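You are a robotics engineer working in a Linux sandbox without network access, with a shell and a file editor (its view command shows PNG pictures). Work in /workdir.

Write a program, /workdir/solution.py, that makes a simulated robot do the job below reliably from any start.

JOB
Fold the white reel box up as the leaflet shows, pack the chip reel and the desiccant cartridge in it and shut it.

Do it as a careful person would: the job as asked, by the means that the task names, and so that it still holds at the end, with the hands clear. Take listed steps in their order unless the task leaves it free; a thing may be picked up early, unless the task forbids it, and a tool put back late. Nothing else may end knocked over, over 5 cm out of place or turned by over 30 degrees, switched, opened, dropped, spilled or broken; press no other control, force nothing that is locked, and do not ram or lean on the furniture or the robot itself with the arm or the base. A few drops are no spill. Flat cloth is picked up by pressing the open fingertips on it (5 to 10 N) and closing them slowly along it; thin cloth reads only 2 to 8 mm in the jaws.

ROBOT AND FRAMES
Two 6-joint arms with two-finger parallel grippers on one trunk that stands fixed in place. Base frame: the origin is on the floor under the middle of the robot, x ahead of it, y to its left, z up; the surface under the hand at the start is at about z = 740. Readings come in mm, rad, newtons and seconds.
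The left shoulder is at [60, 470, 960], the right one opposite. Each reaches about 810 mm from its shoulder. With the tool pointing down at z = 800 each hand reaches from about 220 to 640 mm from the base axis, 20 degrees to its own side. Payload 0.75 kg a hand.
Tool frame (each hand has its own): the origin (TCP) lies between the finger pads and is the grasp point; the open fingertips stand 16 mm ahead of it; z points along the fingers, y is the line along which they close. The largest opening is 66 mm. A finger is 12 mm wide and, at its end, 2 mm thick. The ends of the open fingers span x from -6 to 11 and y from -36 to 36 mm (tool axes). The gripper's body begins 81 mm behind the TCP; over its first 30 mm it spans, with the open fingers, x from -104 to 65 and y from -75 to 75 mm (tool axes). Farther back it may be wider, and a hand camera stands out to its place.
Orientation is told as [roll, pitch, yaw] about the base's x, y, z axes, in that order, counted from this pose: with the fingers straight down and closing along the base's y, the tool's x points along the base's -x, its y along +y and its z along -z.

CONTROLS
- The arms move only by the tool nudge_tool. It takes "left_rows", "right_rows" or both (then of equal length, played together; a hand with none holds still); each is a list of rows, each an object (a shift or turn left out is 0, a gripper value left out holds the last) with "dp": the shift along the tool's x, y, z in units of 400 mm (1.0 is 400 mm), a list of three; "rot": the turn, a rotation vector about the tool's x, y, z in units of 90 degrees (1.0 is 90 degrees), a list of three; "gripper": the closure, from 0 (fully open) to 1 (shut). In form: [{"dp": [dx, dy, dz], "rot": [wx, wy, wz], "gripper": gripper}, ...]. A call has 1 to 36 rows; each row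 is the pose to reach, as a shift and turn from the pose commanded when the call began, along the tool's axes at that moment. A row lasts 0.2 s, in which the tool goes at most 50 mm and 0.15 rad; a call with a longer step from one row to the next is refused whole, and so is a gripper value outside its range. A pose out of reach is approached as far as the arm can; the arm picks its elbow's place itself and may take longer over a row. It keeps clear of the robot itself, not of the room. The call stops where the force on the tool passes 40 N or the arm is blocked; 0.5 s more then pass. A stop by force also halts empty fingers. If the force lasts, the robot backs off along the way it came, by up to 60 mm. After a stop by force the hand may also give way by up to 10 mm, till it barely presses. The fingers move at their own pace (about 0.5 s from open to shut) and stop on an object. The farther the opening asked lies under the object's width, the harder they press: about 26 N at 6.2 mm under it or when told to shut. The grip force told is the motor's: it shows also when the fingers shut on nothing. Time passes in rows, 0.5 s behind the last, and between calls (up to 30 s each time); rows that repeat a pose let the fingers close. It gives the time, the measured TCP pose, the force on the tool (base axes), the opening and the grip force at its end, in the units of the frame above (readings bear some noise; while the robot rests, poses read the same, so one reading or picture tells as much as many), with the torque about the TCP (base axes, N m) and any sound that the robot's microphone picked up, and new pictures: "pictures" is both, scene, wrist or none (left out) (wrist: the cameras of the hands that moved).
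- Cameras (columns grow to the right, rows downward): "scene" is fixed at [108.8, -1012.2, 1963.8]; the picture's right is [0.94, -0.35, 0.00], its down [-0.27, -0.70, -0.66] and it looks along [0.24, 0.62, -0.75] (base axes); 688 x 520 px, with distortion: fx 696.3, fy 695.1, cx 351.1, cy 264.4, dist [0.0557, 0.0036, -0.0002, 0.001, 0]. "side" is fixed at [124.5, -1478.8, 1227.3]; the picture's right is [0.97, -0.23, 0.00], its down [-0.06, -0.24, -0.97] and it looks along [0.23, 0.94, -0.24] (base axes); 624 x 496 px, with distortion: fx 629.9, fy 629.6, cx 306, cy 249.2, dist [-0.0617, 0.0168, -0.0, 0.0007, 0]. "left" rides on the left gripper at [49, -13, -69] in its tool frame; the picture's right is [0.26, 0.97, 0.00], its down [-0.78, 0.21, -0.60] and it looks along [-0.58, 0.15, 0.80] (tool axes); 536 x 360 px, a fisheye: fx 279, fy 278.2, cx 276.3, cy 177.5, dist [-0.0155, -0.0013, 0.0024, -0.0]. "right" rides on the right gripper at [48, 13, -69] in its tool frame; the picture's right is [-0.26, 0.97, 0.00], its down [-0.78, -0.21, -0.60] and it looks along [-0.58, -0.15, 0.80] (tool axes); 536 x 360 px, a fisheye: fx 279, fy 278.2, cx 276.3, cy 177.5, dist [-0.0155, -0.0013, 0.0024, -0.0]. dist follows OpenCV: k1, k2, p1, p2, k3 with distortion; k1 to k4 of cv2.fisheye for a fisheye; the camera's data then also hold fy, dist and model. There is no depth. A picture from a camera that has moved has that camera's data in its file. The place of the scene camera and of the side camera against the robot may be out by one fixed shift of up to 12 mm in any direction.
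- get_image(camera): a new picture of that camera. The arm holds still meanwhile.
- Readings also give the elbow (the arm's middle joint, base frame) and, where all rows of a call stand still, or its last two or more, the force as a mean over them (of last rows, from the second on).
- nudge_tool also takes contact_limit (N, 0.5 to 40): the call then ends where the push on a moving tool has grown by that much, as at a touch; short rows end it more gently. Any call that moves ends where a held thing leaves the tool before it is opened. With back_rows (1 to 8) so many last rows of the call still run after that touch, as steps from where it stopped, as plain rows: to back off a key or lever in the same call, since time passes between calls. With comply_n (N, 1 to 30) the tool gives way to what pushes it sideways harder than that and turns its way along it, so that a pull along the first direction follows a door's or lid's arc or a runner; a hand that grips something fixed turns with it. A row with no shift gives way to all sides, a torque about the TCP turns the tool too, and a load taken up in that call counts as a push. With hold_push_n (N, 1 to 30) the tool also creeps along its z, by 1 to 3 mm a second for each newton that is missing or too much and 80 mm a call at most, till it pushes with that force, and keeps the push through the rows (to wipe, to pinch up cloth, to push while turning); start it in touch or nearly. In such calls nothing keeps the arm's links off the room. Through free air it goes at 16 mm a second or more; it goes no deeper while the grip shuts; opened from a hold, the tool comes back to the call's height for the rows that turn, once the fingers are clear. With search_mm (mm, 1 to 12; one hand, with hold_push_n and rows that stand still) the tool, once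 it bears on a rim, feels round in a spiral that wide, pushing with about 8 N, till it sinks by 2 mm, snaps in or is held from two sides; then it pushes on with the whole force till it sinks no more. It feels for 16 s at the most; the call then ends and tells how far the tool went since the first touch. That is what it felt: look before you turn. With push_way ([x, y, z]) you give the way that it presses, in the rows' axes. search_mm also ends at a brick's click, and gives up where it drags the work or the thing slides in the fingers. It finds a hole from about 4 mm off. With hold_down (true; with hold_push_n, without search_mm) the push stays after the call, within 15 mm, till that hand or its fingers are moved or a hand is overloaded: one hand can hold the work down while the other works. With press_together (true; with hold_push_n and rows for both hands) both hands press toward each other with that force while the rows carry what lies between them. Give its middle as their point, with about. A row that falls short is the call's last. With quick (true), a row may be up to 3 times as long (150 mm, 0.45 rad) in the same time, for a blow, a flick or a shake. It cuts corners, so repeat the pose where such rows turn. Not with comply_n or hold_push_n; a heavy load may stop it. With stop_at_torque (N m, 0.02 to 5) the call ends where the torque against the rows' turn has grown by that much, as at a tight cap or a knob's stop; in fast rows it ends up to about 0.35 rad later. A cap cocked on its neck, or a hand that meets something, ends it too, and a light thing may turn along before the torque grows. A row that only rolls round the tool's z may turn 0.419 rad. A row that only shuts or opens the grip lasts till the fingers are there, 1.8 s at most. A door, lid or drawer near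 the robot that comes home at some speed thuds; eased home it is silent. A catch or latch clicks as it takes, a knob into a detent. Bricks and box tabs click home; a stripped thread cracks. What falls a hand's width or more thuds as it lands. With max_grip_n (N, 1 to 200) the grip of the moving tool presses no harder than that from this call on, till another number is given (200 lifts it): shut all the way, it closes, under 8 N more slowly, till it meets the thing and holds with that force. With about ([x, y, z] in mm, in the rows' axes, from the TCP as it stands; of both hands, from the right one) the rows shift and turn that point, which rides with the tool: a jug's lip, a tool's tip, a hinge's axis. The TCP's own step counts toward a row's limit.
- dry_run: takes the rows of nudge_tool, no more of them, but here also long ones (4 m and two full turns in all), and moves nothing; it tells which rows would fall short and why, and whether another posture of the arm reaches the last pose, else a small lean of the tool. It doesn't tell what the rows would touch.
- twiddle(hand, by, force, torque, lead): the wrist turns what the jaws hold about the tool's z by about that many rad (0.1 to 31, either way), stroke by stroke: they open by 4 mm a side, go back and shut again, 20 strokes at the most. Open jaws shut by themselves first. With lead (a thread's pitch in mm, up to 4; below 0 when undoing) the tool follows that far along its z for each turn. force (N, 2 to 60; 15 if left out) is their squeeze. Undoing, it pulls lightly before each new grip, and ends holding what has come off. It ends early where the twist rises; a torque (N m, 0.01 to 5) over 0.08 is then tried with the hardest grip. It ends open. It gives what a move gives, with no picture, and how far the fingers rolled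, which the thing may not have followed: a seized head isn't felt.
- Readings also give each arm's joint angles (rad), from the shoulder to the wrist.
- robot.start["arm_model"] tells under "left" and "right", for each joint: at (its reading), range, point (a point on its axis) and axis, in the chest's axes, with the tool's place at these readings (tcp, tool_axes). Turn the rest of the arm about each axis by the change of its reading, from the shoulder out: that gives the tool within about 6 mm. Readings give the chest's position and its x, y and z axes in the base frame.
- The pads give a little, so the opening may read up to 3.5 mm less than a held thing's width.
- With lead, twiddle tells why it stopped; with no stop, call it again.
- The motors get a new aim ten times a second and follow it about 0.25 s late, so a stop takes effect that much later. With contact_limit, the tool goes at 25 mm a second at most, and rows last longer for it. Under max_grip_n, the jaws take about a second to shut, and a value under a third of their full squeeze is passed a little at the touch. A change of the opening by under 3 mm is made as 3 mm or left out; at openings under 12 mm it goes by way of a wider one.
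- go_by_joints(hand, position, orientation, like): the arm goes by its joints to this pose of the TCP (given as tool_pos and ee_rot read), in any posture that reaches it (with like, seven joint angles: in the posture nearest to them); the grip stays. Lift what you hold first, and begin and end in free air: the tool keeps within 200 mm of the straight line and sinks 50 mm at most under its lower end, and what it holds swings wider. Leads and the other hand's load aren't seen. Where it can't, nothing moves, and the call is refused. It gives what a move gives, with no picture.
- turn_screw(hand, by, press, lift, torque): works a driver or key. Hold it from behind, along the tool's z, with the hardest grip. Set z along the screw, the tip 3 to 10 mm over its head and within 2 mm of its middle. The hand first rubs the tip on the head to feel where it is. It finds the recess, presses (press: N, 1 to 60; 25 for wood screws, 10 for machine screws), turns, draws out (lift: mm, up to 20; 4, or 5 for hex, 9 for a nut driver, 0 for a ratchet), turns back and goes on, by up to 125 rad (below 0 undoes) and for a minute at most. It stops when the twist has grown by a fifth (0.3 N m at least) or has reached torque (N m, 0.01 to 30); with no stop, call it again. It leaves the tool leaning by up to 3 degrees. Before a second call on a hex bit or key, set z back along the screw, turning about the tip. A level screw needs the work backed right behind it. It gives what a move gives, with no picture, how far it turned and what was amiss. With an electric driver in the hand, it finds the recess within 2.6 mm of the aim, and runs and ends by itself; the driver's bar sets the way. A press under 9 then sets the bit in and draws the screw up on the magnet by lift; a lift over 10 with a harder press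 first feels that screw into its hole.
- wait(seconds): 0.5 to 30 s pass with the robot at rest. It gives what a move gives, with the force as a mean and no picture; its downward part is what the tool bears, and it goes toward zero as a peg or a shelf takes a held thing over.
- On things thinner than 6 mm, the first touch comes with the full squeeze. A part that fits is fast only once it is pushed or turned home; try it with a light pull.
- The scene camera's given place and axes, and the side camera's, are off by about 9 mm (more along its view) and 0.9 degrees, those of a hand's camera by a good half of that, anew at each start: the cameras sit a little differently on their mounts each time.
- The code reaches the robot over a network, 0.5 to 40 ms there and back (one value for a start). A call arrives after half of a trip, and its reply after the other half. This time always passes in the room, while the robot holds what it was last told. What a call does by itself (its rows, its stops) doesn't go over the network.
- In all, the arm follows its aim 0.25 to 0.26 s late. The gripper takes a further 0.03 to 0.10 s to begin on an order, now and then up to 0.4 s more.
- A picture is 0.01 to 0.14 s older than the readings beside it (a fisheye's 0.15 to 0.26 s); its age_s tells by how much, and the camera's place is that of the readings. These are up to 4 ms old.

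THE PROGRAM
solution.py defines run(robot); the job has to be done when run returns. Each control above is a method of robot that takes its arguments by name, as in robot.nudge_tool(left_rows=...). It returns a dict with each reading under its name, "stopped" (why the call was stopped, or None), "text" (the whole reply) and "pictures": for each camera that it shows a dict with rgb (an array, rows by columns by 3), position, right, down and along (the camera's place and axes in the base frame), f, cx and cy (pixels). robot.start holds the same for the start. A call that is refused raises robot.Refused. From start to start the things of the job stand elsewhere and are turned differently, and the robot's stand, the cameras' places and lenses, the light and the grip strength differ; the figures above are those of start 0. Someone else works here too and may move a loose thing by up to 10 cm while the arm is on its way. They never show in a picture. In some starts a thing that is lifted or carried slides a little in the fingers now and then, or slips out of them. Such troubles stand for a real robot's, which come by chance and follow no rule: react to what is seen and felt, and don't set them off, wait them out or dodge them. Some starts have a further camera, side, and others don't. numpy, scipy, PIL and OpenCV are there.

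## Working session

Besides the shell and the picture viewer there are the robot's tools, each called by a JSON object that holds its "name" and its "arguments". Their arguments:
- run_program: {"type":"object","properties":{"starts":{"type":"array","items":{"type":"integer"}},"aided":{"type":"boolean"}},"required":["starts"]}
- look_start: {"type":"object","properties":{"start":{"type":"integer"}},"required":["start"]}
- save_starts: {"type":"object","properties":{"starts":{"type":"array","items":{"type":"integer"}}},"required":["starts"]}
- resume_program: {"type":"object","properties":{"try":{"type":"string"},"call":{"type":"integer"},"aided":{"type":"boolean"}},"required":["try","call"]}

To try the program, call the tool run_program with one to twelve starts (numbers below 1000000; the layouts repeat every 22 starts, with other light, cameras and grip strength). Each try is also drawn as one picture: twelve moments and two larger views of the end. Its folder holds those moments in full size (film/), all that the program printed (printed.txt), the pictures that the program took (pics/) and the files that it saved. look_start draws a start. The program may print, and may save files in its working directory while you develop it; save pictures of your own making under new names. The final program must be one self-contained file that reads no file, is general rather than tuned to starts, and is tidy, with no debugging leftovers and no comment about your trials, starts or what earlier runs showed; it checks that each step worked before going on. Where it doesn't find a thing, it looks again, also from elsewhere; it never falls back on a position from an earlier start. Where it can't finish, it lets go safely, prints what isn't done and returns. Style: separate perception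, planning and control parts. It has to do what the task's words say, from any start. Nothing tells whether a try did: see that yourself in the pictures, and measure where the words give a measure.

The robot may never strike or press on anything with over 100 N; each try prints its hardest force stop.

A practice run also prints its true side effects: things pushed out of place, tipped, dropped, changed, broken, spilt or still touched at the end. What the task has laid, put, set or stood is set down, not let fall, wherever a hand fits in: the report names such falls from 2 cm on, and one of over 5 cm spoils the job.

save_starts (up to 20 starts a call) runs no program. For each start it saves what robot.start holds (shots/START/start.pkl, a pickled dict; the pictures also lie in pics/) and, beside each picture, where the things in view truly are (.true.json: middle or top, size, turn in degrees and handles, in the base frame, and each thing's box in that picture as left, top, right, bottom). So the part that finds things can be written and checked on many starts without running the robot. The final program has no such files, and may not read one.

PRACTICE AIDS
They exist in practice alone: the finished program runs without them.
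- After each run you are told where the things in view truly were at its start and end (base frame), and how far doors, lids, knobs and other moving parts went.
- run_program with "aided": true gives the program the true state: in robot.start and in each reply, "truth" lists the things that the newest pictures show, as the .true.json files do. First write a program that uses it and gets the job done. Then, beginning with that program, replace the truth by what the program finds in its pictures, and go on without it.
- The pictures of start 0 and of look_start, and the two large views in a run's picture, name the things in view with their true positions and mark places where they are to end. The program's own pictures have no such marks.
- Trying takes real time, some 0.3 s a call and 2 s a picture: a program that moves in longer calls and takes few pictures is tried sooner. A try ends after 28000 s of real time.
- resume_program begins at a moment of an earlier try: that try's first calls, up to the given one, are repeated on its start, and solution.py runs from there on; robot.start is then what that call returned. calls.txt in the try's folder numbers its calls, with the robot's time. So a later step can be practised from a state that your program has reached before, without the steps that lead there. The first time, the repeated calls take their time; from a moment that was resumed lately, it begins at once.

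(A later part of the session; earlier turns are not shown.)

{"name": "run_program", "arguments": {"starts": [0,1,2,4,12,13,18,21], "aided": true}}

```text
start 0: the program ran to its end; ended at 1740 s after 672 calls; force stops 0; side effects: none; picture: runs/085_start0/film.png
truly, at the start (base frame, mm): white reel box middle [437.0, -51.0, 741.0], turned 13.0 degrees; chip reel middle [527.0, -387.0, 835.0], turned 13.0 degrees; white reel box inside top [436.0, -50.0, 743.0], turned 13.0 degrees; desiccant cartridge middle [558.0, 379.0, 748.0], turned 62.0 degrees; white reel box back wall middle [406.0, 82.0, 741.0], turned to -0.0 degrees (shut 90.0, open 0.0); white reel box left back ear middle [277.0, 52.0, 741.0], turned to 0.0 degrees (shut 90.0, open 0.0); white reel box lid middle [376.0, 211.0, 741.0], turned to 0.0 degrees (shut 90.0, open 0.0); white reel box left lid wing middle [256.0, 187.0, 741.0], turned to 0.0 degrees (shut 90.0, open 0.0); white reel box right back ear middle [535.0, 112.0, 741.0], turned to 0.0 degrees (shut 90.0, open 0.0); white reel box right lid wing middle [494.0, 242.0, 741.0], turned to 0.0 degrees (shut 90.0, open 0.0); white reel box left side middle [308.0, -81.0, 741.0], turned to 0.0 degrees (shut 90.0, open 0.0); white reel box lid flap middle [347.0, 335.0, 741.0], turned to 0.0 degrees (shut 90.0, open 0.0); white reel box right side middle [566.0, -22.0, 741.0], turned to 0.0 degrees (shut 90.0, open 0.0); white reel box front wall middle [468.0, -185.0, 741.0], turned to -0.0 degrees (shut 90.0, open 0.0); white reel box left front ear middle [339.0, -215.0, 741.0], turned to 0.0 degrees (shut 90.0, open 0.0)
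truly, at the end (base frame, mm): white reel box middle [406.0, -139.0, 741.0], turned -2.0 degrees; chip reel middle [527.0, -387.0, 835.0], turned 13.0 degrees; white reel box inside top [406.0, -137.0, 743.0], turned -2.0 degrees; desiccant cartridge middle [578.0, 541.0, 748.0], turned 0.0 degrees; white reel box lid flap middle [416.0, 219.0, 852.0], turned to 60.9 degrees (shut 90.0, open 0.0); white reel box wall top middle [403.0, -247.0, 793.0], turned to 81.8 degrees (shut 90.0, open 0.0); white reel box front wall middle [402.0, -251.0, 767.0], turned to 89.5 degrees (shut 90.0, open 0.0); white reel box inner wall middle [403.0, -243.0, 768.0], turned to 97.3 degrees (shut 90.0, open 0.0); white reel box left front ear middle [325.0, -245.0, 768.0], turned to 89.6 degrees (shut 90.0, open 0.0); white reel box right front ear middle [480.0, -249.0, 767.0], turned to 89.6 degrees (shut 90.0, open 0.0); reel holder middle [526.0, -388.0, 761.0], turned -77.0 degrees; white reel box left lid wing middle [311.0, 118.0, 806.0], turned to 90.0 degrees (shut 90.0, open 0.0); white reel box lid middle [413.0, 121.0, 786.0], turned to 24.8 degrees (shut 90.0, open 0.0); white reel box right lid wing middle [514.0, 112.0, 806.0], turned to 92.2 degrees (shut 90.0, open 0.0); white reel box left side middle [299.0, -136.0, 767.0], turned to 88.8 degrees (shut 90.0, open 0.0); white reel box right side middle [513.0, -142.0, 767.0], turned to 89.1 degrees (shut 90.0, open 0.0)
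truly, parts that move: white reel box back wall turns from 90 (shut) to 0 (open) degrees: -0 at the start, -3.6 to 28.2 on the way, 0 at the end; white reel box left back ear turns from 90 (shut) to 0 (open) degrees: 0 at the start, -59.2 to 133.8 on the way, 79 at the end; white reel box lid turns from 90 (shut) to 0 (open) degrees: 0 at the start, -3.4 to 89 on the way, 24.8 at the end; white reel box left lid wing turns from 90 (shut) to 0 (open) degrees: 0 at the start, 0 to 152.1 on the way, 90 at the end; white reel box right back ear turns from 90 (shut) to 0 (open) degrees: 0 at the start, -45.9 to 139.1 on the way, 82.2 at the end; white reel box right lid wing turns from 90 (shut) to 0 (open) degrees: 0 at the start, 0 to 154.8 on the way, 92.2 at the end; white reel box left side turns from 90 (shut) to 0 (open) degrees: 0 at the start, 0 to 154.8 on the way, 88.8 at the end; white reel box lid flap turns from 90 (shut) to 0 (open) degrees: 0 at the start, -0.2 to 126.3 on the way, 60.9 at the end
step 4
achieve:2381 < fold_lid:2442 < trial:2631 <run_path>.Failure: raising the lid did not work

start 1: the program ran to its end; ended at 1189 s after 488 calls; force stops 2, the hardest at 40 N; side effects: none; picture: runs/085_start1/film.png
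truly, at the start (base frame, mm): white reel box middle [397.0, -148.0, 741.0], turned 12.0 degrees; chip reel middle [391.0, -429.0, 835.0], turned 30.0 degrees; white reel box inside top [396.0, -146.0, 743.0], turned 12.0 degrees; desiccant cartridge middle [569.0, 283.0, 748.0], turned -124.0 degrees; white reel box back wall middle [368.0, -14.0, 741.0], turned to -0.0 degrees (shut 90.0, open 0.0); white reel box lid middle [341.0, 115.0, 741.0], turned to 0.0 degrees (shut 90.0, open 0.0); white reel box left back ear middle [239.0, -42.0, 741.0], turned to 0.0 degrees (shut 90.0, open 0.0); white reel box left lid wing middle [220.0, 93.0, 741.0], turned to 0.0 degrees (shut 90.0, open 0.0); white reel box right back ear middle [497.0, 13.0, 741.0], turned to 0.0 degrees (shut 90.0, open 0.0); reel holder middle [390.0, -430.0, 761.0], turned -60.0 degrees; white reel box right lid wing middle [460.0, 144.0, 741.0], turned to 0.0 degrees (shut 90.0, open 0.0); white reel box inner wall middle [437.0, -338.0, 741.0], turned to 0.0 degrees (shut 90.0, open 0.0); white reel box wall top middle [431.0, -311.0, 741.0], turned to -0.0 degrees (shut 90.0, open 0.0); white reel box front wall middle [425.0, -282.0, 741.0], turned to -0.0 degrees (shut 90.0, open 0.0); white reel box left side middle [267.0, -176.0, 741.0], turned to 0.0 degrees (shut 90.0, open 0.0); white reel box left front ear middle [296.0, -310.0, 741.0], turned to 0.0 degrees (shut 90.0, open 0.0)
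truly, at the end (base frame, mm): white reel box middle [428.0, -7.0, 742.0], turned -11.0 degrees; chip reel middle [391.0, -429.0, 835.0], turned 30.0 degrees; white reel box inside top [428.0, -6.0, 743.0], turned -11.0 degrees; desiccant cartridge middle [577.0, 550.0, 748.0], turned 1.0 degrees; white reel box right front ear middle [481.0, -129.0, 766.0], turned to 88.3 degrees (shut 90.0, open 0.0); white reel box inner wall middle [402.0, -135.0, 798.0], turned to 69.8 degrees (shut 90.0, open 0.0); white reel box right side middle [531.0, -28.0, 767.0], turned to 91.7 degrees (shut 90.0, open 0.0); white reel box front wall middle [402.0, -135.0, 759.0], turned to 43.3 degrees (shut 90.0, open 0.0); white reel box wall top middle [398.0, -154.0, 780.0], turned to 30.1 degrees (shut 90.0, open 0.0); white reel box left side middle [320.0, 14.0, 767.0], turned to 83.3 degrees (shut 90.0, open 0.0); white reel box left front ear middle [327.0, -101.0, 770.0], turned to 83.2 degrees (shut 90.0, open 0.0); white reel box right back ear middle [526.0, 87.0, 766.0], turned to 81.8 degrees (shut 90.0, open 0.0); white reel box left back ear middle [370.0, 120.0, 770.0], turned to 79.9 degrees (shut 90.0, open 0.0); white reel box back wall middle [455.0, 127.0, 741.0], turned to -0.0 degrees (shut 90.0, open 0.0); box leaflet middle [751.0, -162.0, 873.0], turned -76.0 degrees; white reel box lid middle [481.0, 257.0, 741.0], turned to 0.0 degrees (shut 90.0, open 0.0)
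truly, parts that move: white reel box back wall turns from 90 (shut) to 0 (open) degrees: -0 at the start, -3.9 to 10.6 on the way, -0 at the end; white reel box lid turns from 90 (shut) to 0 (open) degrees: 0 at the start, -2.4 to 3.8 on the way, 0 at the end; white reel box left back ear turns from 90 (shut) to 0 (open) degrees: 0 at the start, -9.7 to 136.1 on the way, 79.9 at the end; white reel box left lid wing turns from 90 (shut) to 0 (open) degrees: 0 at the start, 0 to 3.4 on the way, 1.2 at the end; white reel box right back ear turns from 90 (shut) to 0 (open) degrees: 0 at the start, -70.4 to 139.4 on the way, 81.8 at the end; white reel box right lid wing turns from 90 (shut) to 0 (open) degrees: 0 at the start, 0 to 3 on the way, 1.2 at the end; white reel box inner wall turns from 90 (shut) to 0 (open) degrees: 0 at the start, 0 to 121.6 on the way, 69.8 at the end; white reel box wall top turns from 90 (shut) to 0 (open) degrees: -0 at the start, -0 to 58 on the way, 30.1 at the end
rolling the front wall in: stopped in row 10 (left hand): the force on the tool passed its limit at 40 N (the readings are from after the stop); the commanded pose is now the measured one
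rolling the front wall in: stopped in row 22 (right hand): the force on the tool passed its limit at 40 N (the readings are from after the stop); the commanded pose is now the measured one
rolling the front wall in: a pose was out of reach
step 3
travel:1909 < go:2011 < withdraw:2016 < let_go:2034 < achieve:2386 < fold_front:2436 < trial:2631 <run_path>.Stopped: a pose was out of reach

start 2: the program ran to its end; ended at 2324 s after 915 calls; force stops 4, the hardest at 41 N; side effects: none; picture: runs/085_start2/film.png
truly, at the start (base frame, mm): white reel box middle [436.0, 159.0, 741.0], turned 26.0 degrees; chip reel middle [405.0, -290.0, 835.0], turned 1.0 degrees; white reel box inside top [435.0, 161.0, 743.0], turned 26.0 degrees; desiccant cartridge middle [554.0, 492.0, 748.0], turned -111.0 degrees; white reel box back wall middle [375.0, 283.0, 741.0], turned to -0.0 degrees (shut 90.0, open 0.0); white reel box lid middle [317.0, 401.0, 741.0], turned to 0.0 degrees (shut 90.0, open 0.0); white reel box right back ear middle [494.0, 340.0, 741.0], turned to 0.0 degrees (shut 90.0, open 0.0); white reel box left back ear middle [257.0, 224.0, 741.0], turned to 0.0 degrees (shut 90.0, open 0.0); white reel box right lid wing middle [426.0, 458.0, 741.0], turned to 0.0 degrees (shut 90.0, open 0.0); white reel box left lid wing middle [206.0, 351.0, 741.0], turned to 0.0 degrees (shut 90.0, open 0.0); white reel box left front ear middle [378.0, -22.0, 741.0], turned to 0.0 degrees (shut 90.0, open 0.0); white reel box right side middle [554.0, 218.0, 741.0], turned to 0.0 degrees (shut 90.0, open 0.0); white reel box lid flap middle [261.0, 516.0, 741.0], turned to 0.0 degrees (shut 90.0, open 0.0); white reel box left side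 middle [317.0, 101.0, 741.0], turned to 0.0 degrees (shut 90.0, open 0.0); white reel box front wall middle [496.0, 36.0, 741.0], turned to -0.0 degrees (shut 90.0, open 0.0); white reel box wall top middle [509.0, 10.0, 741.0], turned to -0.0 degrees (shut 90.0, open 0.0)
truly, at the end (base frame, mm): white reel box middle [403.0, -10.0, 741.0], turned 0.0 degrees; chip reel middle [400.0, -5.0, 752.0], turned -43.0 degrees; white reel box inside top [403.0, -8.0, 743.0], turned 0.0 degrees; desiccant cartridge middle [401.0, -4.0, 770.0], turned -90.0 degrees; reel holder middle [403.0, -291.0, 761.0], turned -89.0 degrees; white reel box wall top middle [403.0, -119.0, 793.0], turned to 81.1 degrees (shut 90.0, open 0.0); white reel box front wall middle [403.0, -122.0, 767.0], turned to 89.5 degrees (shut 90.0, open 0.0); white reel box inner wall middle [403.0, -115.0, 768.0], turned to 98.0 degrees (shut 90.0, open 0.0); white reel box left front ear middle [326.0, -119.0, 767.0], turned to 89.6 degrees (shut 90.0, open 0.0); white reel box lid flap middle [403.0, -110.0, 765.0], turned to 85.7 degrees (shut 90.0, open 0.0); white reel box back wall middle [402.0, 103.0, 767.0], turned to 87.7 degrees (shut 90.0, open 0.0); white reel box right front ear middle [481.0, -118.0, 767.0], turned to 89.6 degrees (shut 90.0, open 0.0); white reel box left back ear middle [324.0, 98.0, 767.0], turned to 89.5 degrees (shut 90.0, open 0.0); white reel box right back ear middle [481.0, 99.0, 767.0], turned to 89.5 degrees (shut 90.0, open 0.0)
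truly, parts that move: white reel box back wall turns from 90 (shut) to 0 (open) degrees: -0 at the start, -3.6 to 90.5 on the way, 87.7 at the end; white reel box lid turns from 90 (shut) to 0 (open) degrees: 0 at the start, -6.1 to 94.1 on the way, 94.1 at the end; white reel box right back ear turns from 90 (shut) to 0 (open) degrees: 0 at the start, -27.9 to 139.4 on the way, 89.5 at the end; white reel box left back ear turns from 90 (shut) to 0 (open) degrees: 0 at the start, -27.9 to 139.1 on the way, 89.5 at the end; white reel box right lid wing turns from 90 (shut) to 0 (open) degrees: 0 at the start, 0 to 159.6 on the way, 94.9 at the end; white reel box left lid wing turns from 90 (shut) to 0 (open) degrees: 0 at the start, -0.1 to 153.1 on the way, 90.9 at the end; white reel box left front ear turns from 90 (shut) to 0 (open) degrees: 0 at the start, -27.9 to 134.7 on the way, 89.6 at the end; white reel box right side turns from 90 (shut) to 0 (open) degrees: 0 at the start, 0 to 146.7 on the way, 89.6 at the end
rolling the front wall in: stopped in row 19 (right hand): the force on the tool passed its limit at 41 N (the readings are from after the stop); the commanded pose is now the measured one
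rolling the front wall in: stopped in row 15 (right hand): the force on the tool passed its limit at 40 N (the readings are from after the stop); the commanded pose is now the measured one
rolling the front wall in: stopped in row 22 (right hand): the force on the tool passed its limit at 40 N (the readings are from after the stop); the commanded pose is now the measured one
rolling the front wall in: stopped in row 20 (right hand): the force on the tool passed its limit at 40 N (the readings are from after the stop); the commanded pose is now the measured one
step 7

start 4: the program ran to its end; ended at 1882 s after 702 calls; force stops 0; side effects: none; picture: runs/085_start4/film.png
truly, at the start (base frame, mm): white reel box middle [366.0, -94.0, 741.0], turned -5.0 degrees; chip reel middle [580.0, -347.0, 835.0], turned 1.0 degrees; white reel box inside top [367.0, -92.0, 743.0], turned -5.0 degrees; desiccant cartridge middle [557.0, 426.0, 748.0], turned -124.0 degrees; white reel box lid middle [390.0, 174.0, 741.0], turned to 0.0 degrees (shut 90.0, open 0.0); white reel box back wall middle [378.0, 43.0, 741.0], turned to -0.0 degrees (shut 90.0, open 0.0); white reel box right lid wing middle [512.0, 167.0, 741.0], turned to 0.0 degrees (shut 90.0, open 0.0); white reel box left lid wing middle [268.0, 188.0, 741.0], turned to 0.0 degrees (shut 90.0, open 0.0); white reel box lid flap middle [401.0, 301.0, 741.0], turned to 0.0 degrees (shut 90.0, open 0.0); white reel box right back ear middle [510.0, 31.0, 741.0], turned to 0.0 degrees (shut 90.0, open 0.0); white reel box left back ear middle [247.0, 54.0, 741.0], turned to 0.0 degrees (shut 90.0, open 0.0); white reel box right side middle [498.0, -105.0, 741.0], turned to 0.0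 degrees (shut 90.0, open 0.0); white reel box left side middle [235.0, -83.0, 741.0], turned to 0.0 degrees (shut 90.0, open 0.0); box leaflet middle [707.0, 17.0, 873.0], turned -90.0 degrees; white reel box front wall middle [355.0, -231.0, 741.0], turned to -0.0 degrees (shut 90.0, open 0.0)
truly, at the end (base frame, mm): white reel box middle [402.0, -191.0, 741.0], turned -9.0 degrees; chip reel middle [580.0, -347.0, 835.0], turned 1.0 degrees; white reel box inside top [402.0, -190.0, 743.0], turned -9.0 degrees; desiccant cartridge middle [577.0, 542.0, 748.0], turned -179.0 degrees; white reel box wall top middle [385.0, -298.0, 793.0], turned to 80.4 degrees (shut 90.0, open 0.0); white reel box lid flap middle [459.0, 158.0, 859.0], turned to 60.0 degrees (shut 90.0, open 0.0); white reel box front wall middle [384.0, -302.0, 767.0], turned to 89.5 degrees (shut 90.0, open 0.0); white reel box inner wall middle [385.0, -295.0, 769.0], turned to 98.7 degrees (shut 90.0, open 0.0); white reel box right front ear middle [461.0, -310.0, 766.0], turned to 89.6 degrees (shut 90.0, open 0.0); white reel box left front ear middle [308.0, -286.0, 768.0], turned to 89.7 degrees (shut 90.0, open 0.0); white reel box right side middle [507.0, -208.0, 767.0], turned to 91.3 degrees (shut 90.0, open 0.0); reel holder middle [579.0, -347.0, 761.0], turned -89.0 degrees; white reel box left side middle [296.0, -174.0, 767.0], turned to 88.7 degrees (shut 90.0, open 0.0); white reel box left lid wing middle [342.0, 74.0, 809.0], turned to 90.6 degrees (shut 90.0, open 0.0); white reel box lid middle [443.0, 63.0, 790.0], turned to 26.7 degrees (shut 90.0, open 0.0); white reel box right back ear middle [496.0, -96.0, 766.0], turned to 87.9 degrees (shut 90.0, open 0.0)
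truly, parts that move: white reel box lid turns from 90 (shut) to 0 (open) degrees: 0 at the start, -6.1 to 88.5 on the way, 26.7 at the end; white reel box back wall turns from 90 (shut) to 0 (open) degrees: -0 at the start, -3.5 to 31.3 on the way, 0.1 at the end; white reel box right lid wing turns from 90 (shut) to 0 (open) degrees: 0 at the start, 0 to 150.1 on the way, 89.5 at the end; white reel box left lid wing turns from 90 (shut) to 0 (open) degrees: 0 at the start, 0 to 152.3 on the way, 90.6 at the end; white reel box lid flap turns from 90 (shut) to 0 (open) degrees: 0 at the start, 0 to 124.2 on the way, 60 at the end; white reel box right back ear turns from 90 (shut) to 0 (open) degrees: 0 at the start, -34.5 to 150.1 on the way, 87.9 at the end; white reel box left back ear turns from 90 (shut) to 0 (open) degrees: 0 at the start, -22.1 to 135.9 on the way, 80.4 at the end; white reel box right side turns from 90 (shut) to 0 (open) degrees: 0 at the start, 0 to 148.3 on the way, 91.3 at the end
step 4
achieve:2381 < fold_lid:2442 < trial:2631 <run_path>.Failure: raising the lid did not work

start 12: the program ran to its end; ended at 1684 s after 660 calls; force stops 1, the hardest at 42 N; side effects: none; picture: runs/085_start12/film.png
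truly, at the start (base frame, mm): white reel box middle [364.0, 3.0, 741.0], turned 21.0 degrees; chip reel middle [539.0, -321.0, 835.0], turned 21.0 degrees; white reel box inside top [364.0, 5.0, 743.0], turned 21.0 degrees; desiccant cartridge middle [492.0, 321.0, 748.0], turned -155.0 degrees; white reel box back wall middle [316.0, 131.0, 741.0], turned to -0.0 degrees (shut 90.0, open 0.0); white reel box right back ear middle [439.0, 178.0, 741.0], turned to 0.0 degrees (shut 90.0, open 0.0); white reel box left back ear middle [193.0, 84.0, 741.0], turned to 0.0 degrees (shut 90.0, open 0.0); white reel box lid middle [269.0, 255.0, 741.0], turned to 0.0 degrees (shut 90.0, open 0.0); white reel box right side middle [488.0, 50.0, 741.0], turned to 0.0 degrees (shut 90.0, open 0.0); white reel box left side middle [241.0, -44.0, 741.0], turned to 0.0 degrees (shut 90.0, open 0.0); white reel box right lid wing middle [382.0, 301.0, 741.0], turned to 0.0 degrees (shut 90.0, open 0.0); white reel box left lid wing middle [153.0, 215.0, 741.0], turned to 0.0 degrees (shut 90.0, open 0.0); white reel box front wall middle [413.0, -125.0, 741.0], turned to -0.0 degrees (shut 90.0, open 0.0); white reel box lid flap middle [224.0, 374.0, 741.0], turned to 0.0 degrees (shut 90.0, open 0.0); white reel box right front ear middle [537.0, -79.0, 741.0], turned to -0.0 degrees (shut 90.0, open 0.0); white reel box wall top middle [423.0, -152.0, 741.0], turned to -0.0 degrees (shut 90.0, open 0.0)
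truly, at the end (base frame, mm): white reel box middle [398.0, -10.0, 741.0], turned 0.0 degrees; chip reel middle [391.0, -6.0, 752.0], turned -46.0 degrees; reel holder middle [538.0, -321.0, 761.0], turned -69.0 degrees; white reel box wall top middle [398.0, -118.0, 793.0], turned to 80.2 degrees (shut 90.0, open 0.0); white reel box front wall middle [398.0, -122.0, 767.0], turned to 89.5 degrees (shut 90.0, open 0.0); white reel box inner wall middle [398.0, -114.0, 769.0], turned to 98.9 degrees (shut 90.0, open 0.0); white reel box left front ear middle [320.0, -118.0, 767.0], turned to 89.6 degrees (shut 90.0, open 0.0); white reel box lid flap middle [398.0, -110.0, 765.0], turned to 85.7 degrees (shut 90.0, open 0.0); white reel box right front ear middle [475.0, -118.0, 767.0], turned to 89.6 degrees (shut 90.0, open 0.0); white reel box back wall middle [398.0, 103.0, 767.0], turned to 87.6 degrees (shut 90.0, open 0.0); white reel box left back ear middle [320.0, 99.0, 767.0], turned to 89.5 degrees (shut 90.0, open 0.0); white reel box right back ear middle [476.0, 99.0, 767.0], turned to 89.5 degrees (shut 90.0, open 0.0)
truly, parts that move: white reel box back wall turns from 90 (shut) to 0 (open) degrees: -0 at the start, -3.9 to 90.5 on the way, 87.6 at the end; white reel box right back ear turns from 90 (shut) to 0 (open) degrees: 0 at the start, -44.4 to 139.5 on the way, 89.5 at the end; white reel box left back ear turns from 90 (shut) to 0 (open) degrees: 0 at the start, -27.9 to 136.6 on the way, 89.5 at the end; white reel box lid turns from 90 (shut) to 0 (open) degrees: 0 at the start, -5.3 to 94.2 on the way, 94.1 at the end; white reel box right side turns from 90 (shut) to 0 (open) degrees: 0 at the start, 0 to 150.7 on the way, 89.6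 at the end; white reel box left side turns from 90 (shut) to 0 (open) degrees: 0 at the start, 0 to 146.6 on the way, 89.6 at the end; white reel box right lid wing turns from 90 (shut) to 0 (open) degrees: 0 at the start, 0 to 151.9 on the way, 90 at the end; white reel box left lid wing turns from 90 (shut) to 0 (open) degrees: 0 at the start, 0 to 153.2 on the way, 90.7 at the end
rolling the front wall in: stopped in row 19 (right hand): the force on the tool passed its limit at 42 N (the readings are from after the stop); the commanded pose is now the measured one
step 7

start 13: the program ran to its end; ended at 348 s after 111 calls; force stops 0; side effects: none; picture: runs/085_start13/film.png
truly, at the start (base frame, mm): white reel box middle [427.0, 291.0, 741.0], turned 146.0 degrees; chip reel middle [529.0, -282.0, 835.0], turned -10.0 degrees; white reel box inside top [426.0, 289.0, 743.0], turned 146.0 degrees; desiccant cartridge middle [467.0, 600.0, 748.0], turned -151.0 degrees; white reel box lid middle [278.0, 66.0, 741.0], turned to 0.0 degrees (shut 90.0, open 0.0); white reel box lid flap middle [208.0, -40.0, 741.0], turned to 0.0 degrees (shut 90.0, open 0.0); white reel box left lid wing middle [378.0, -4.0, 741.0], turned to 0.0 degrees (shut 90.0, open 0.0); white reel box right lid wing middle [174.0, 131.0, 741.0], turned to 0.0 degrees (shut 90.0, open 0.0); white reel box back wall middle [351.0, 176.0, 741.0], turned to -0.0 degrees (shut 90.0, open 0.0); white reel box left back ear middle [461.0, 104.0, 741.0], turned to 0.0 degrees (shut 90.0, open 0.0); white reel box right back ear middle [241.0, 250.0, 741.0], turned to 0.0 degrees (shut 90.0, open 0.0); white reel box right front ear middle [393.0, 478.0, 741.0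], turned to 0.0 degrees (shut 90.0, open 0.0); white reel box right side middle [317.0, 364.0, 741.0], turned to 0.0 degrees (shut 90.0, open 0.0); white reel box front wall middle [503.0, 405.0, 741.0], turned to -0.0 degrees (shut 90.0, open 0.0); white reel box wall top middle [519.0, 429.0, 741.0], turned to -0.0 degrees (shut 90.0, open 0.0); white reel box inner wall middle [534.0, 453.0, 741.0], turned to 0.0 degrees (shut 90.0, open 0.0)
truly, at the end (base frame, mm): white reel box middle [358.0, 240.0, 742.0], turned 171.0 degrees; chip reel middle [529.0, -282.0, 835.0], turned -10.0 degrees; white reel box inside top [358.0, 239.0, 743.0], turned 171.0 degrees; desiccant cartridge middle [467.0, 600.0, 748.0], turned -151.0 degrees; white reel box front wall middle [380.0, 376.0, 742.0], turned to -0.0 degrees (shut 90.0, open 0.0); white reel box wall top middle [385.0, 404.0, 742.0], turned to 0.0 degrees (shut 90.0, open 0.0); white reel box inner wall middle [389.0, 432.0, 742.0], turned to 0.0 degrees (shut 90.0, open 0.0); white reel box right front ear middle [250.0, 397.0, 742.0], turned to -0.0 degrees (shut 90.0, open 0.0); white reel box left front ear middle [510.0, 355.0, 742.0], turned to 0.0 degrees (shut 90.0, open 0.0); reel holder middle [527.0, -282.0, 761.0], turned -100.0 degrees; white reel box right side middle [228.0, 262.0, 742.0], turned to 0.0 degrees (shut 90.0, open 0.0); white reel box left side middle [488.0, 219.0, 742.0], turned to 0.0 degrees (shut 90.0, open 0.0); white reel box lid flap middle [294.0, -151.0, 742.0], turned to 0.0 degrees (shut 90.0, open 0.0); white reel box back wall middle [336.0, 105.0, 742.0], turned to 0.0 degrees (shut 90.0, open 0.0)
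truly, parts that move: white reel box lid turns from 90 (shut) to 0 (open) degrees: 0 at the start, 0 to 0 on the way, -0 at the end; white reel box lid flap turns from 90 (shut) to 0 (open) degrees: 0 at the start, 0 to 0 on the way, 0 at the end; white reel box left lid wing turns from 90 (shut) to 0 (open) degrees: 0 at the start, -0.1 to 0 on the way, -0 at the end; white reel box right lid wing turns from 90 (shut) to 0 (open) degrees: 0 at the start, 0 to 0 on the way, 0 at the end; white reel box back wall turns from 90 (shut) to 0 (open) degrees: -0 at the start, -0 to -0 on the way, 0 at the end; white reel box left back ear turns from 90 (shut) to 0 (open) degrees: 0 at the start, 0 to 0 on the way, 0 at the end; white reel box right back ear turns from 90 (shut) to 0 (open) degrees: 0 at the start, 0 to 0 on the way, 0 at the end; white reel box right front ear turns from 90 (shut) to 0 (open) degrees: 0 at the start, 0 to 0 on the way, -0 at the end
folding side+: the box cannot be moved to where it is needed
folding side+: the box cannot be moved to where it is needed
folding side+: the box cannot be moved to where it is needed
folding side+: the box cannot be moved to where it is needed
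folding side+: the box cannot be moved to where it is needed
folding side+: the box cannot be moved to where it is needed
folding side+: the box cannot be moved to where it is needed
step 1
achieve:2381 < stand_up:2405 < fold_sides:2418 < trial:2631 <run_path>.Failure: folding side+ did not work

start 18: the program ran to its end; ended at 454 s after 177 calls; force stops 7, the hardest at 56 N; side effects: none; picture: runs/085_start18/film.png
truly, at the start (base frame, mm): white reel box middle [375.0, -74.0, 741.0], turned 16.0 degrees; chip reel middle [496.0, -401.0, 835.0], turned -27.0 degrees; white reel box inside top [375.0, -72.0, 743.0], turned 16.0 degrees; desiccant cartridge middle [462.0, 386.0, 748.0], turned -176.0 degrees; white reel box back wall middle [338.0, 58.0, 741.0], turned to -0.0 degrees (shut 90.0, open 0.0); white reel box inner wall middle [429.0, -261.0, 741.0], turned to 0.0 degrees (shut 90.0, open 0.0); white reel box wall top middle [421.0, -233.0, 741.0], turned to -0.0 degrees (shut 90.0, open 0.0); white reel box front wall middle [413.0, -206.0, 741.0], turned to -0.0 degrees (shut 90.0, open 0.0); white reel box lid middle [301.0, 185.0, 741.0], turned to 0.0 degrees (shut 90.0, open 0.0); white reel box right back ear middle [465.0, 94.0, 741.0], turned to 0.0 degrees (shut 90.0, open 0.0); white reel box left front ear middle [286.0, -242.0, 741.0], turned to 0.0 degrees (shut 90.0, open 0.0); white reel box left back ear middle [211.0, 22.0, 741.0], turned to 0.0 degrees (shut 90.0, open 0.0); white reel box right lid wing middle [418.0, 222.0, 741.0], turned to 0.0 degrees (shut 90.0, open 0.0); reel holder middle [494.0, -400.0, 761.0], turned -117.0 degrees; white reel box left lid wing middle [183.0, 155.0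, 741.0], turned to 0.0 degrees (shut 90.0, open 0.0); white reel box right front ear middle [540.0, -169.0, 741.0], turned to -0.0 degrees (shut 90.0, open 0.0)
truly, at the end (base frame, mm): white reel box middle [404.0, -52.0, 742.0], turned 17.0 degrees; chip reel middle [496.0, -401.0, 835.0], turned -27.0 degrees; white reel box inside top [403.0, -50.0, 743.0], turned 17.0 degrees; desiccant cartridge middle [448.0, 560.0, 748.0], turned 180.0 degrees; reel holder middle [494.0, -400.0, 761.0], turned -117.0 degrees; white reel box lid flap middle [286.0, 327.0, 742.0], turned to 0.0 degrees (shut 90.0, open 0.0); white reel box right lid wing middle [440.0, 245.0, 742.0], turned to -0.0 degrees (shut 90.0, open 0.0); white reel box inner wall middle [461.0, -237.0, 742.0], turned to 0.0 degrees (shut 90.0, open 0.0); white reel box left front ear middle [318.0, -222.0, 742.0], turned to 0.0 degrees (shut 90.0, open 0.0); white reel box lid middle [324.0, 206.0, 742.0], turned to 0.0 degrees (shut 90.0, open 0.0); white reel box wall top middle [453.0, -210.0, 742.0], turned to -0.0 degrees (shut 90.0, open 0.0); white reel box front wall middle [444.0, -183.0, 742.0], turned to -0.0 degrees (shut 90.0, open 0.0); white reel box left lid wing middle [206.0, 173.0, 742.0], turned to 0.0 degrees (shut 90.0, open 0.0); white reel box right back ear middle [489.0, 118.0, 742.0], turned to 0.0 degrees (shut 90.0, open 0.0); white reel box back wall middle [363.0, 80.0, 742.0], turned to 0.0 degrees (shut 90.0, open 0.0); white reel box right front ear middle [570.0, -144.0, 742.0], turned to 0.0 degrees (shut 90.0, open 0.0)
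truly, parts that move: white reel box back wall turns from 90 (shut) to 0 (open) degrees: -0 at the start, -0 to -0 on the way, 0 at the end; white reel box inner wall turns from 90 (shut) to 0 (open) degrees: 0 at the start, 0 to 0.1 on the way, 0 at the end; white reel box wall top turns from 90 (shut) to 0 (open) degrees: -0 at the start, -0.1 to -0 on the way, -0 at the end; white reel box front wall turns from 90 (shut) to 0 (open) degrees: -0 at the start, -0 to -0 on the way, -0 at the end; white reel box lid turns from 90 (shut) to 0 (open) degrees: 0 at the start, 0 to 0 on the way, 0 at the end; white reel box right back ear turns from 90 (shut) to 0 (open) degrees: 0 at the start, 0 to 0 on the way, 0 at the end; white reel box left front ear turns from 90 (shut) to 0 (open) degrees: 0 at the start, 0 to 0 on the way, 0 at the end; white reel box left back ear turns from 90 (shut) to 0 (open) degrees: 0 at the start, 0 to 0 on the way, 0 at the end
folding side+: stopped in row 6 (left hand): the force on the tool passed its limit at 44 N (the readings are from after the stop); the commanded pose is now the measured one
folding side+: stopped in row 5 (left hand): the force on the tool passed its limit at 52 N (the readings are from after the stop); the commanded pose is now the measured one
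folding side+: stopped in row 5 (left hand): the force on the tool passed its limit at 50 N (the readings are from after the stop); the commanded pose is now the measured one
folding side+: stopped in row 5 (left hand): the force on the tool passed its limit at 56 N (the readings are from after the stop); the commanded pose is now the measured one
folding side+: stopped in row 10 (right hand): the force on the tool passed its limit at 40 N (the readings are from after the stop); the commanded pose is now the measured one
folding side+: stopped in row 5 (left hand): the force on the tool passed its limit at 54 N (the readings are from after the stop); the commanded pose is now the measured one
folding side+: stopped in row 8 (left hand): the force on the tool passed its limit at 49 N (the readings are from after the stop); the commanded pose is now the measured one
step 1
achieve:2381 < stand_up:2405 < fold_sides:2418 < trial:2631 <run_path>.Failure: folding side+ did not work

start 21: the program ran to its end; ended at 1776 s after 643 calls; force stops 0; side effects: none; picture: runs/085_start21/film.png
truly, at the start (base frame, mm): white reel box middle [413.0, 59.0, 741.0], turned -3.0 degrees; chip reel middle [475.0, -314.0, 835.0], turned 34.0 degrees; white reel box inside top [413.0, 61.0, 743.0], turned -3.0 degrees; desiccant cartridge middle [449.0, 547.0, 748.0], turned 65.0 degrees; white reel box lid middle [427.0, 328.0, 741.0], turned to 0.0 degrees (shut 90.0, open 0.0); white reel box back wall middle [420.0, 196.0, 741.0], turned to -0.0 degrees (shut 90.0, open 0.0); white reel box left lid wing middle [305.0, 338.0, 741.0], turned to 0.0 degrees (shut 90.0, open 0.0); white reel box right lid wing middle [550.0, 325.0, 741.0], turned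 to 0.0 degrees (shut 90.0, open 0.0); white reel box left back ear middle [288.0, 203.0, 741.0], turned to 0.0 degrees (shut 90.0, open 0.0); white reel box right back ear middle [552.0, 189.0, 741.0], turned to 0.0 degrees (shut 90.0, open 0.0); white reel box lid flap middle [434.0, 456.0, 741.0], turned to 0.0 degrees (shut 90.0, open 0.0); white reel box left side middle [281.0, 66.0, 741.0], turned to 0.0 degrees (shut 90.0, open 0.0); white reel box right side middle [545.0, 52.0, 741.0], turned to 0.0 degrees (shut 90.0, open 0.0); box leaflet middle [778.0, 120.0, 873.0], turned -81.0 degrees; white reel box front wall middle [405.0, -78.0, 741.0], turned to -0.0 degrees (shut 90.0, open 0.0)
truly, at the end (base frame, mm): white reel box middle [408.0, -119.0, 741.0], turned -2.0 degrees; chip reel middle [475.0, -314.0, 835.0], turned 34.0 degrees; white reel box inside top [408.0, -117.0, 743.0], turned -2.0 degrees; desiccant cartridge middle [449.0, 547.0, 748.0], turned 65.0 degrees; white reel box lid flap middle [422.0, 239.0, 855.0], turned to 53.7 degrees (shut 90.0, open 0.0); white reel box wall top middle [404.0, -227.0, 793.0], turned to 82.0 degrees (shut 90.0, open 0.0); white reel box front wall middle [404.0, -231.0, 767.0], turned to 89.5 degrees (shut 90.0, open 0.0); reel holder middle [473.0, -315.0, 761.0], turned -56.0 degrees; white reel box inner wall middle [404.0, -224.0, 768.0], turned to 97.1 degrees (shut 90.0, open 0.0); white reel box left front ear middle [327.0, -224.0, 767.0], turned to 89.6 degrees (shut 90.0, open 0.0); white reel box right front ear middle [482.0, -230.0, 768.0], turned to 89.6 degrees (shut 90.0, open 0.0); white reel box left lid wing middle [316.0, 138.0, 808.0], turned to 89.1 degrees (shut 90.0, open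 0.0); white reel box lid middle [418.0, 140.0, 788.0], turned to 25.5 degrees (shut 90.0, open 0.0); white reel box right lid wing middle [520.0, 130.0, 808.0], turned to 90.3 degrees (shut 90.0, open 0.0); white reel box left side middle [302.0, -115.0, 767.0], turned to 89.9 degrees (shut 90.0, open 0.0); white reel box right side middle [515.0, -123.0, 767.0], turned to 88.8 degrees (shut 90.0, open 0.0)
truly, parts that move: white reel box lid turns from 90 (shut) to 0 (open) degrees: 0 at the start, -6.2 to 88.8 on the way, 25.5 at the end; white reel box back wall turns from 90 (shut) to 0 (open) degrees: -0 at the start, -3.6 to 23.2 on the way, 0.2 at the end; white reel box left lid wing turns from 90 (shut) to 0 (open) degrees: 0 at the start, 0 to 149.5 on the way, 89.1 at the end; white reel box right lid wing turns from 90 (shut) to 0 (open) degrees: 0 at the start, 0 to 152.7 on the way, 90.3 at the end; white reel box left back ear turns from 90 (shut) to 0 (open) degrees: 0 at the start, -27.9 to 141 on the way, 83.3 at the end; white reel box right back ear turns from 90 (shut) to 0 (open) degrees: 0 at the start, -56.9 to 131.2 on the way, 77.4 at the end; white reel box lid flap turns from 90 (shut) to 0 (open) degrees: 0 at the start, 0 to 126.2 on the way, 53.7 at the end; white reel box left side turns from 90 (shut) to 0 (open) degrees: 0 at the start, 0 to 146.7 on the way, 89.9 at the end
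step 4
achieve:2381 < fold_lid:2442 < trial:2631 <run_path>.Failure: raising the lid did not work
```

```bash
cd /workdir; python3 dev/lg.py '085_start0' | cut -c1-230; python3 dev/lg.py '085_start18' | cut -c1-230
```

```text
===== 085_start0
gauge [-1.  3.  0.]
bearings E(0,-3,-0)  edge [212.   0.]
   reel [ 526 -386   14] [527, -387, 835] 13
   cartridge [558.  379  62] [558, 379, 748] 62
   leaflet [727 -69   7. ] [727, -68, 873] -83
#57 take cartridge fit(-0,-1,-0 q0.74)
#62 lay left cartridge
#66 roll side+ {0.45 r a40f-1s0 E(0,-3,0)} => 4/3? E(1,-5,0) => 
#86 drag  to 428 40 9
#86 roll side+ {0.70 r a0f-1s0} => 7/7?
#118 fold side+ 148 18 {0.58 l a85f-1s-24l8} => 91/89?
#142 tilt side- {0.90 l a70f1s-15} => 7/7?
#160 fold side- 148 18 {0.47 r a-85f-1s12l14} => 83/81? OFF fE- -15/-1
#181 fold side- 150 18 {0.34 r a-40f-1s0l14} => 94/92? OFF fE- -16/-33
#203 ear bE+ 140 {1.00 l h0l10f-1} <h> <h> => 83/82
#229 ear bE- 140 {0.92 l h0l10f1} <h> => 80/79
#252 ear fE+ 140 {0.25 r h0l20f1} <h> => 81/82?
#275 ear fE- 140 {0.92 r h0l0f1} <h> => 79/79 =>  {0.91 r a0f1s0}
#298 carry  to 392 15 -12
#298 tilt front {0.49 l a60f1s15} => 12/9 top=-1/0 inner=-1/-0 =>  {0.86 r a0f1s0}
#325 carry  to 410 -60 -5
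#325 curl  {0.47 r f-1s0} => front=44/47 top=27~6/36 inner=18~5/1 OFF top 27/36 OFF inner 18/2
#356 fold side+ 97 {0.44 r a-85f1s12l14}
#372 fold side- 97 {0.70 l a85f-1s0l14}
#388 tuck  {0.74 r f1s12} <click> <click> => front=88/89 top=81/80 inner=98/98
#409 tilt wing+ {0.56 r a-20f1s-15} => 10/9 =>  {1.00 r a0f1s0}
#427 carry  to 405 -130 -4
#427 fold wing+ 149 12 {0.52 l a280f-1s-24l8} => 93/92
#457 tilt wing- {0.62 r a-20f-1s0} => 9/10
#475 fold wing- 149 12 {0.31 l a280f1s0l14} => 89/90
#496 tilt flap {0.35 r a0f-1s15} => 7/8
#514 fold flap 124 0 {0.63 l a0f1s0l14} => 64/62
#532 raise_lid  {0.35 l a-40f1s0} => back=4/1? lid=22/25 =>  l90:X
#554 raise_lid  l93:0.64 {0.35 l a-40f1s0} => back=6/1? lid=21/26 OFF lid 21/27 =>  l95:X
#586 raise_lid  l97:X l98:X {0.35 l a-40f1s0} => back=5/0? lid=20/25 OFF lid 20/25
#618 raise_lid  {0.35 l a-40f1s0} => back=5/0? lid=22/27 OFF lid 22/27 =>  l103:X
#640 raise_lid  l106:0.69 {0.35 l a-40f1s0} => back=3/0? lid=21/24
END #672 cpu60 side+=88/
===== 085_start18
gauge [2. 1. 0.]
bearings E(-8,1,0)  edge [208.   0.]
   reel [ 488 -399.   152] [496, -401, 835] -27
   cartridge [455 387   4. ] [462, 386, 748] -176
   leaflet [712  43   8] [720, 43, 873] -82
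#58 take cartridge fit(-0,0,-0 q0.80)
#63 lay left cartridge
#67 drag  to 428 -60 9 <STOP stopped in row 6 (left hand): the force on the too> !!stopped in row 6 (left hand): the force on the tool passed its limit at 44 N (the readings are from after the stop); the commanded pose is now the 
#67 roll side+ !!stopped in row 6 (left hand): the force on the tool passed its limit at 44 N (the readings are from after the stop); the commanded pose is now the measured one => -0/-0? E(-6,0,-0)
#81 drag  to 428 -60 9 <STOP stopped in row 5 (left hand): the force on the too> !!stopped in row 5 (left hand): the force on the tool passed its limit at 52 N (the readings are from after the stop); the commanded pose is now the 
#81 roll side+ !!stopped in row 5 (left hand): the force on the tool passed its limit at 52 N (the readings are from after the stop); the commanded pose is now the measured one => -0/-0? E(-4,0,-0)
#95 drag  to 428 -60 9 <STOP stopped in row 5 (left hand): the force on the too> !!stopped in row 5 (left hand): the force on the tool passed its limit at 50 N (the readings are from after the stop); the commanded pose is now the 
#95 roll side+ !!stopped in row 5 (left hand): the force on the tool passed its limit at 50 N (the readings are from after the stop); the commanded pose is now the measured one => -0/-0?
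#109 drag  to 428 -60 9 <STOP stopped in row 5 (left hand): the force on the too> !!stopped in row 5 (left hand): the force on the tool passed its limit at 56 N (the readings are from after the stop); the commanded pose is now the
#109 roll side+ !!stopped in row 5 (left hand): the force on the tool passed its limit at 56 N (the readings are from after the stop); the commanded pose is now the measured one => -0/-0?
#123 drag  to 428 -60 9 <STOP stopped in row 10 (right hand): the force on the t> !!stopped in row 10 (right hand): the force on the tool passed its limit at 40 N (the readings are from after the stop); the commanded pose is now t
#123 roll side+ !!stopped in row 10 (right hand): the force on the tool passed its limit at 40 N (the readings are from after the stop); the commanded pose is now the measured one => -1/-0? => 
#137 drag  to 428 -60 9
#149 drag  to 428 -60 9 <STOP stopped in row 5 (left hand): the force on the too> !!stopped in row 5 (left hand): the force on the tool passed its limit at 54 N (the readings are from after the stop); the commanded pose is now the
#137 roll side+ !!stopped in row 5 (left hand): the force on the tool passed its limit at 54 N (the readings are from after the stop); the commanded pose is now the measured one => -1/-0?
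#163 drag  to 428 -60 9 <STOP stopped in row 8 (left hand): the force on the too> !!stopped in row 8 (left hand): the force on the tool passed its limit at 49 N (the readings are from after the stop); the commanded pose is now the
#163 roll side+ !!stopped in row 8 (left hand): the force on the tool passed its limit at 49 N (the readings are from after the stop); the commanded pose is now the measured one => -1/-0?
END #177 cpu30 side+=-1/
```

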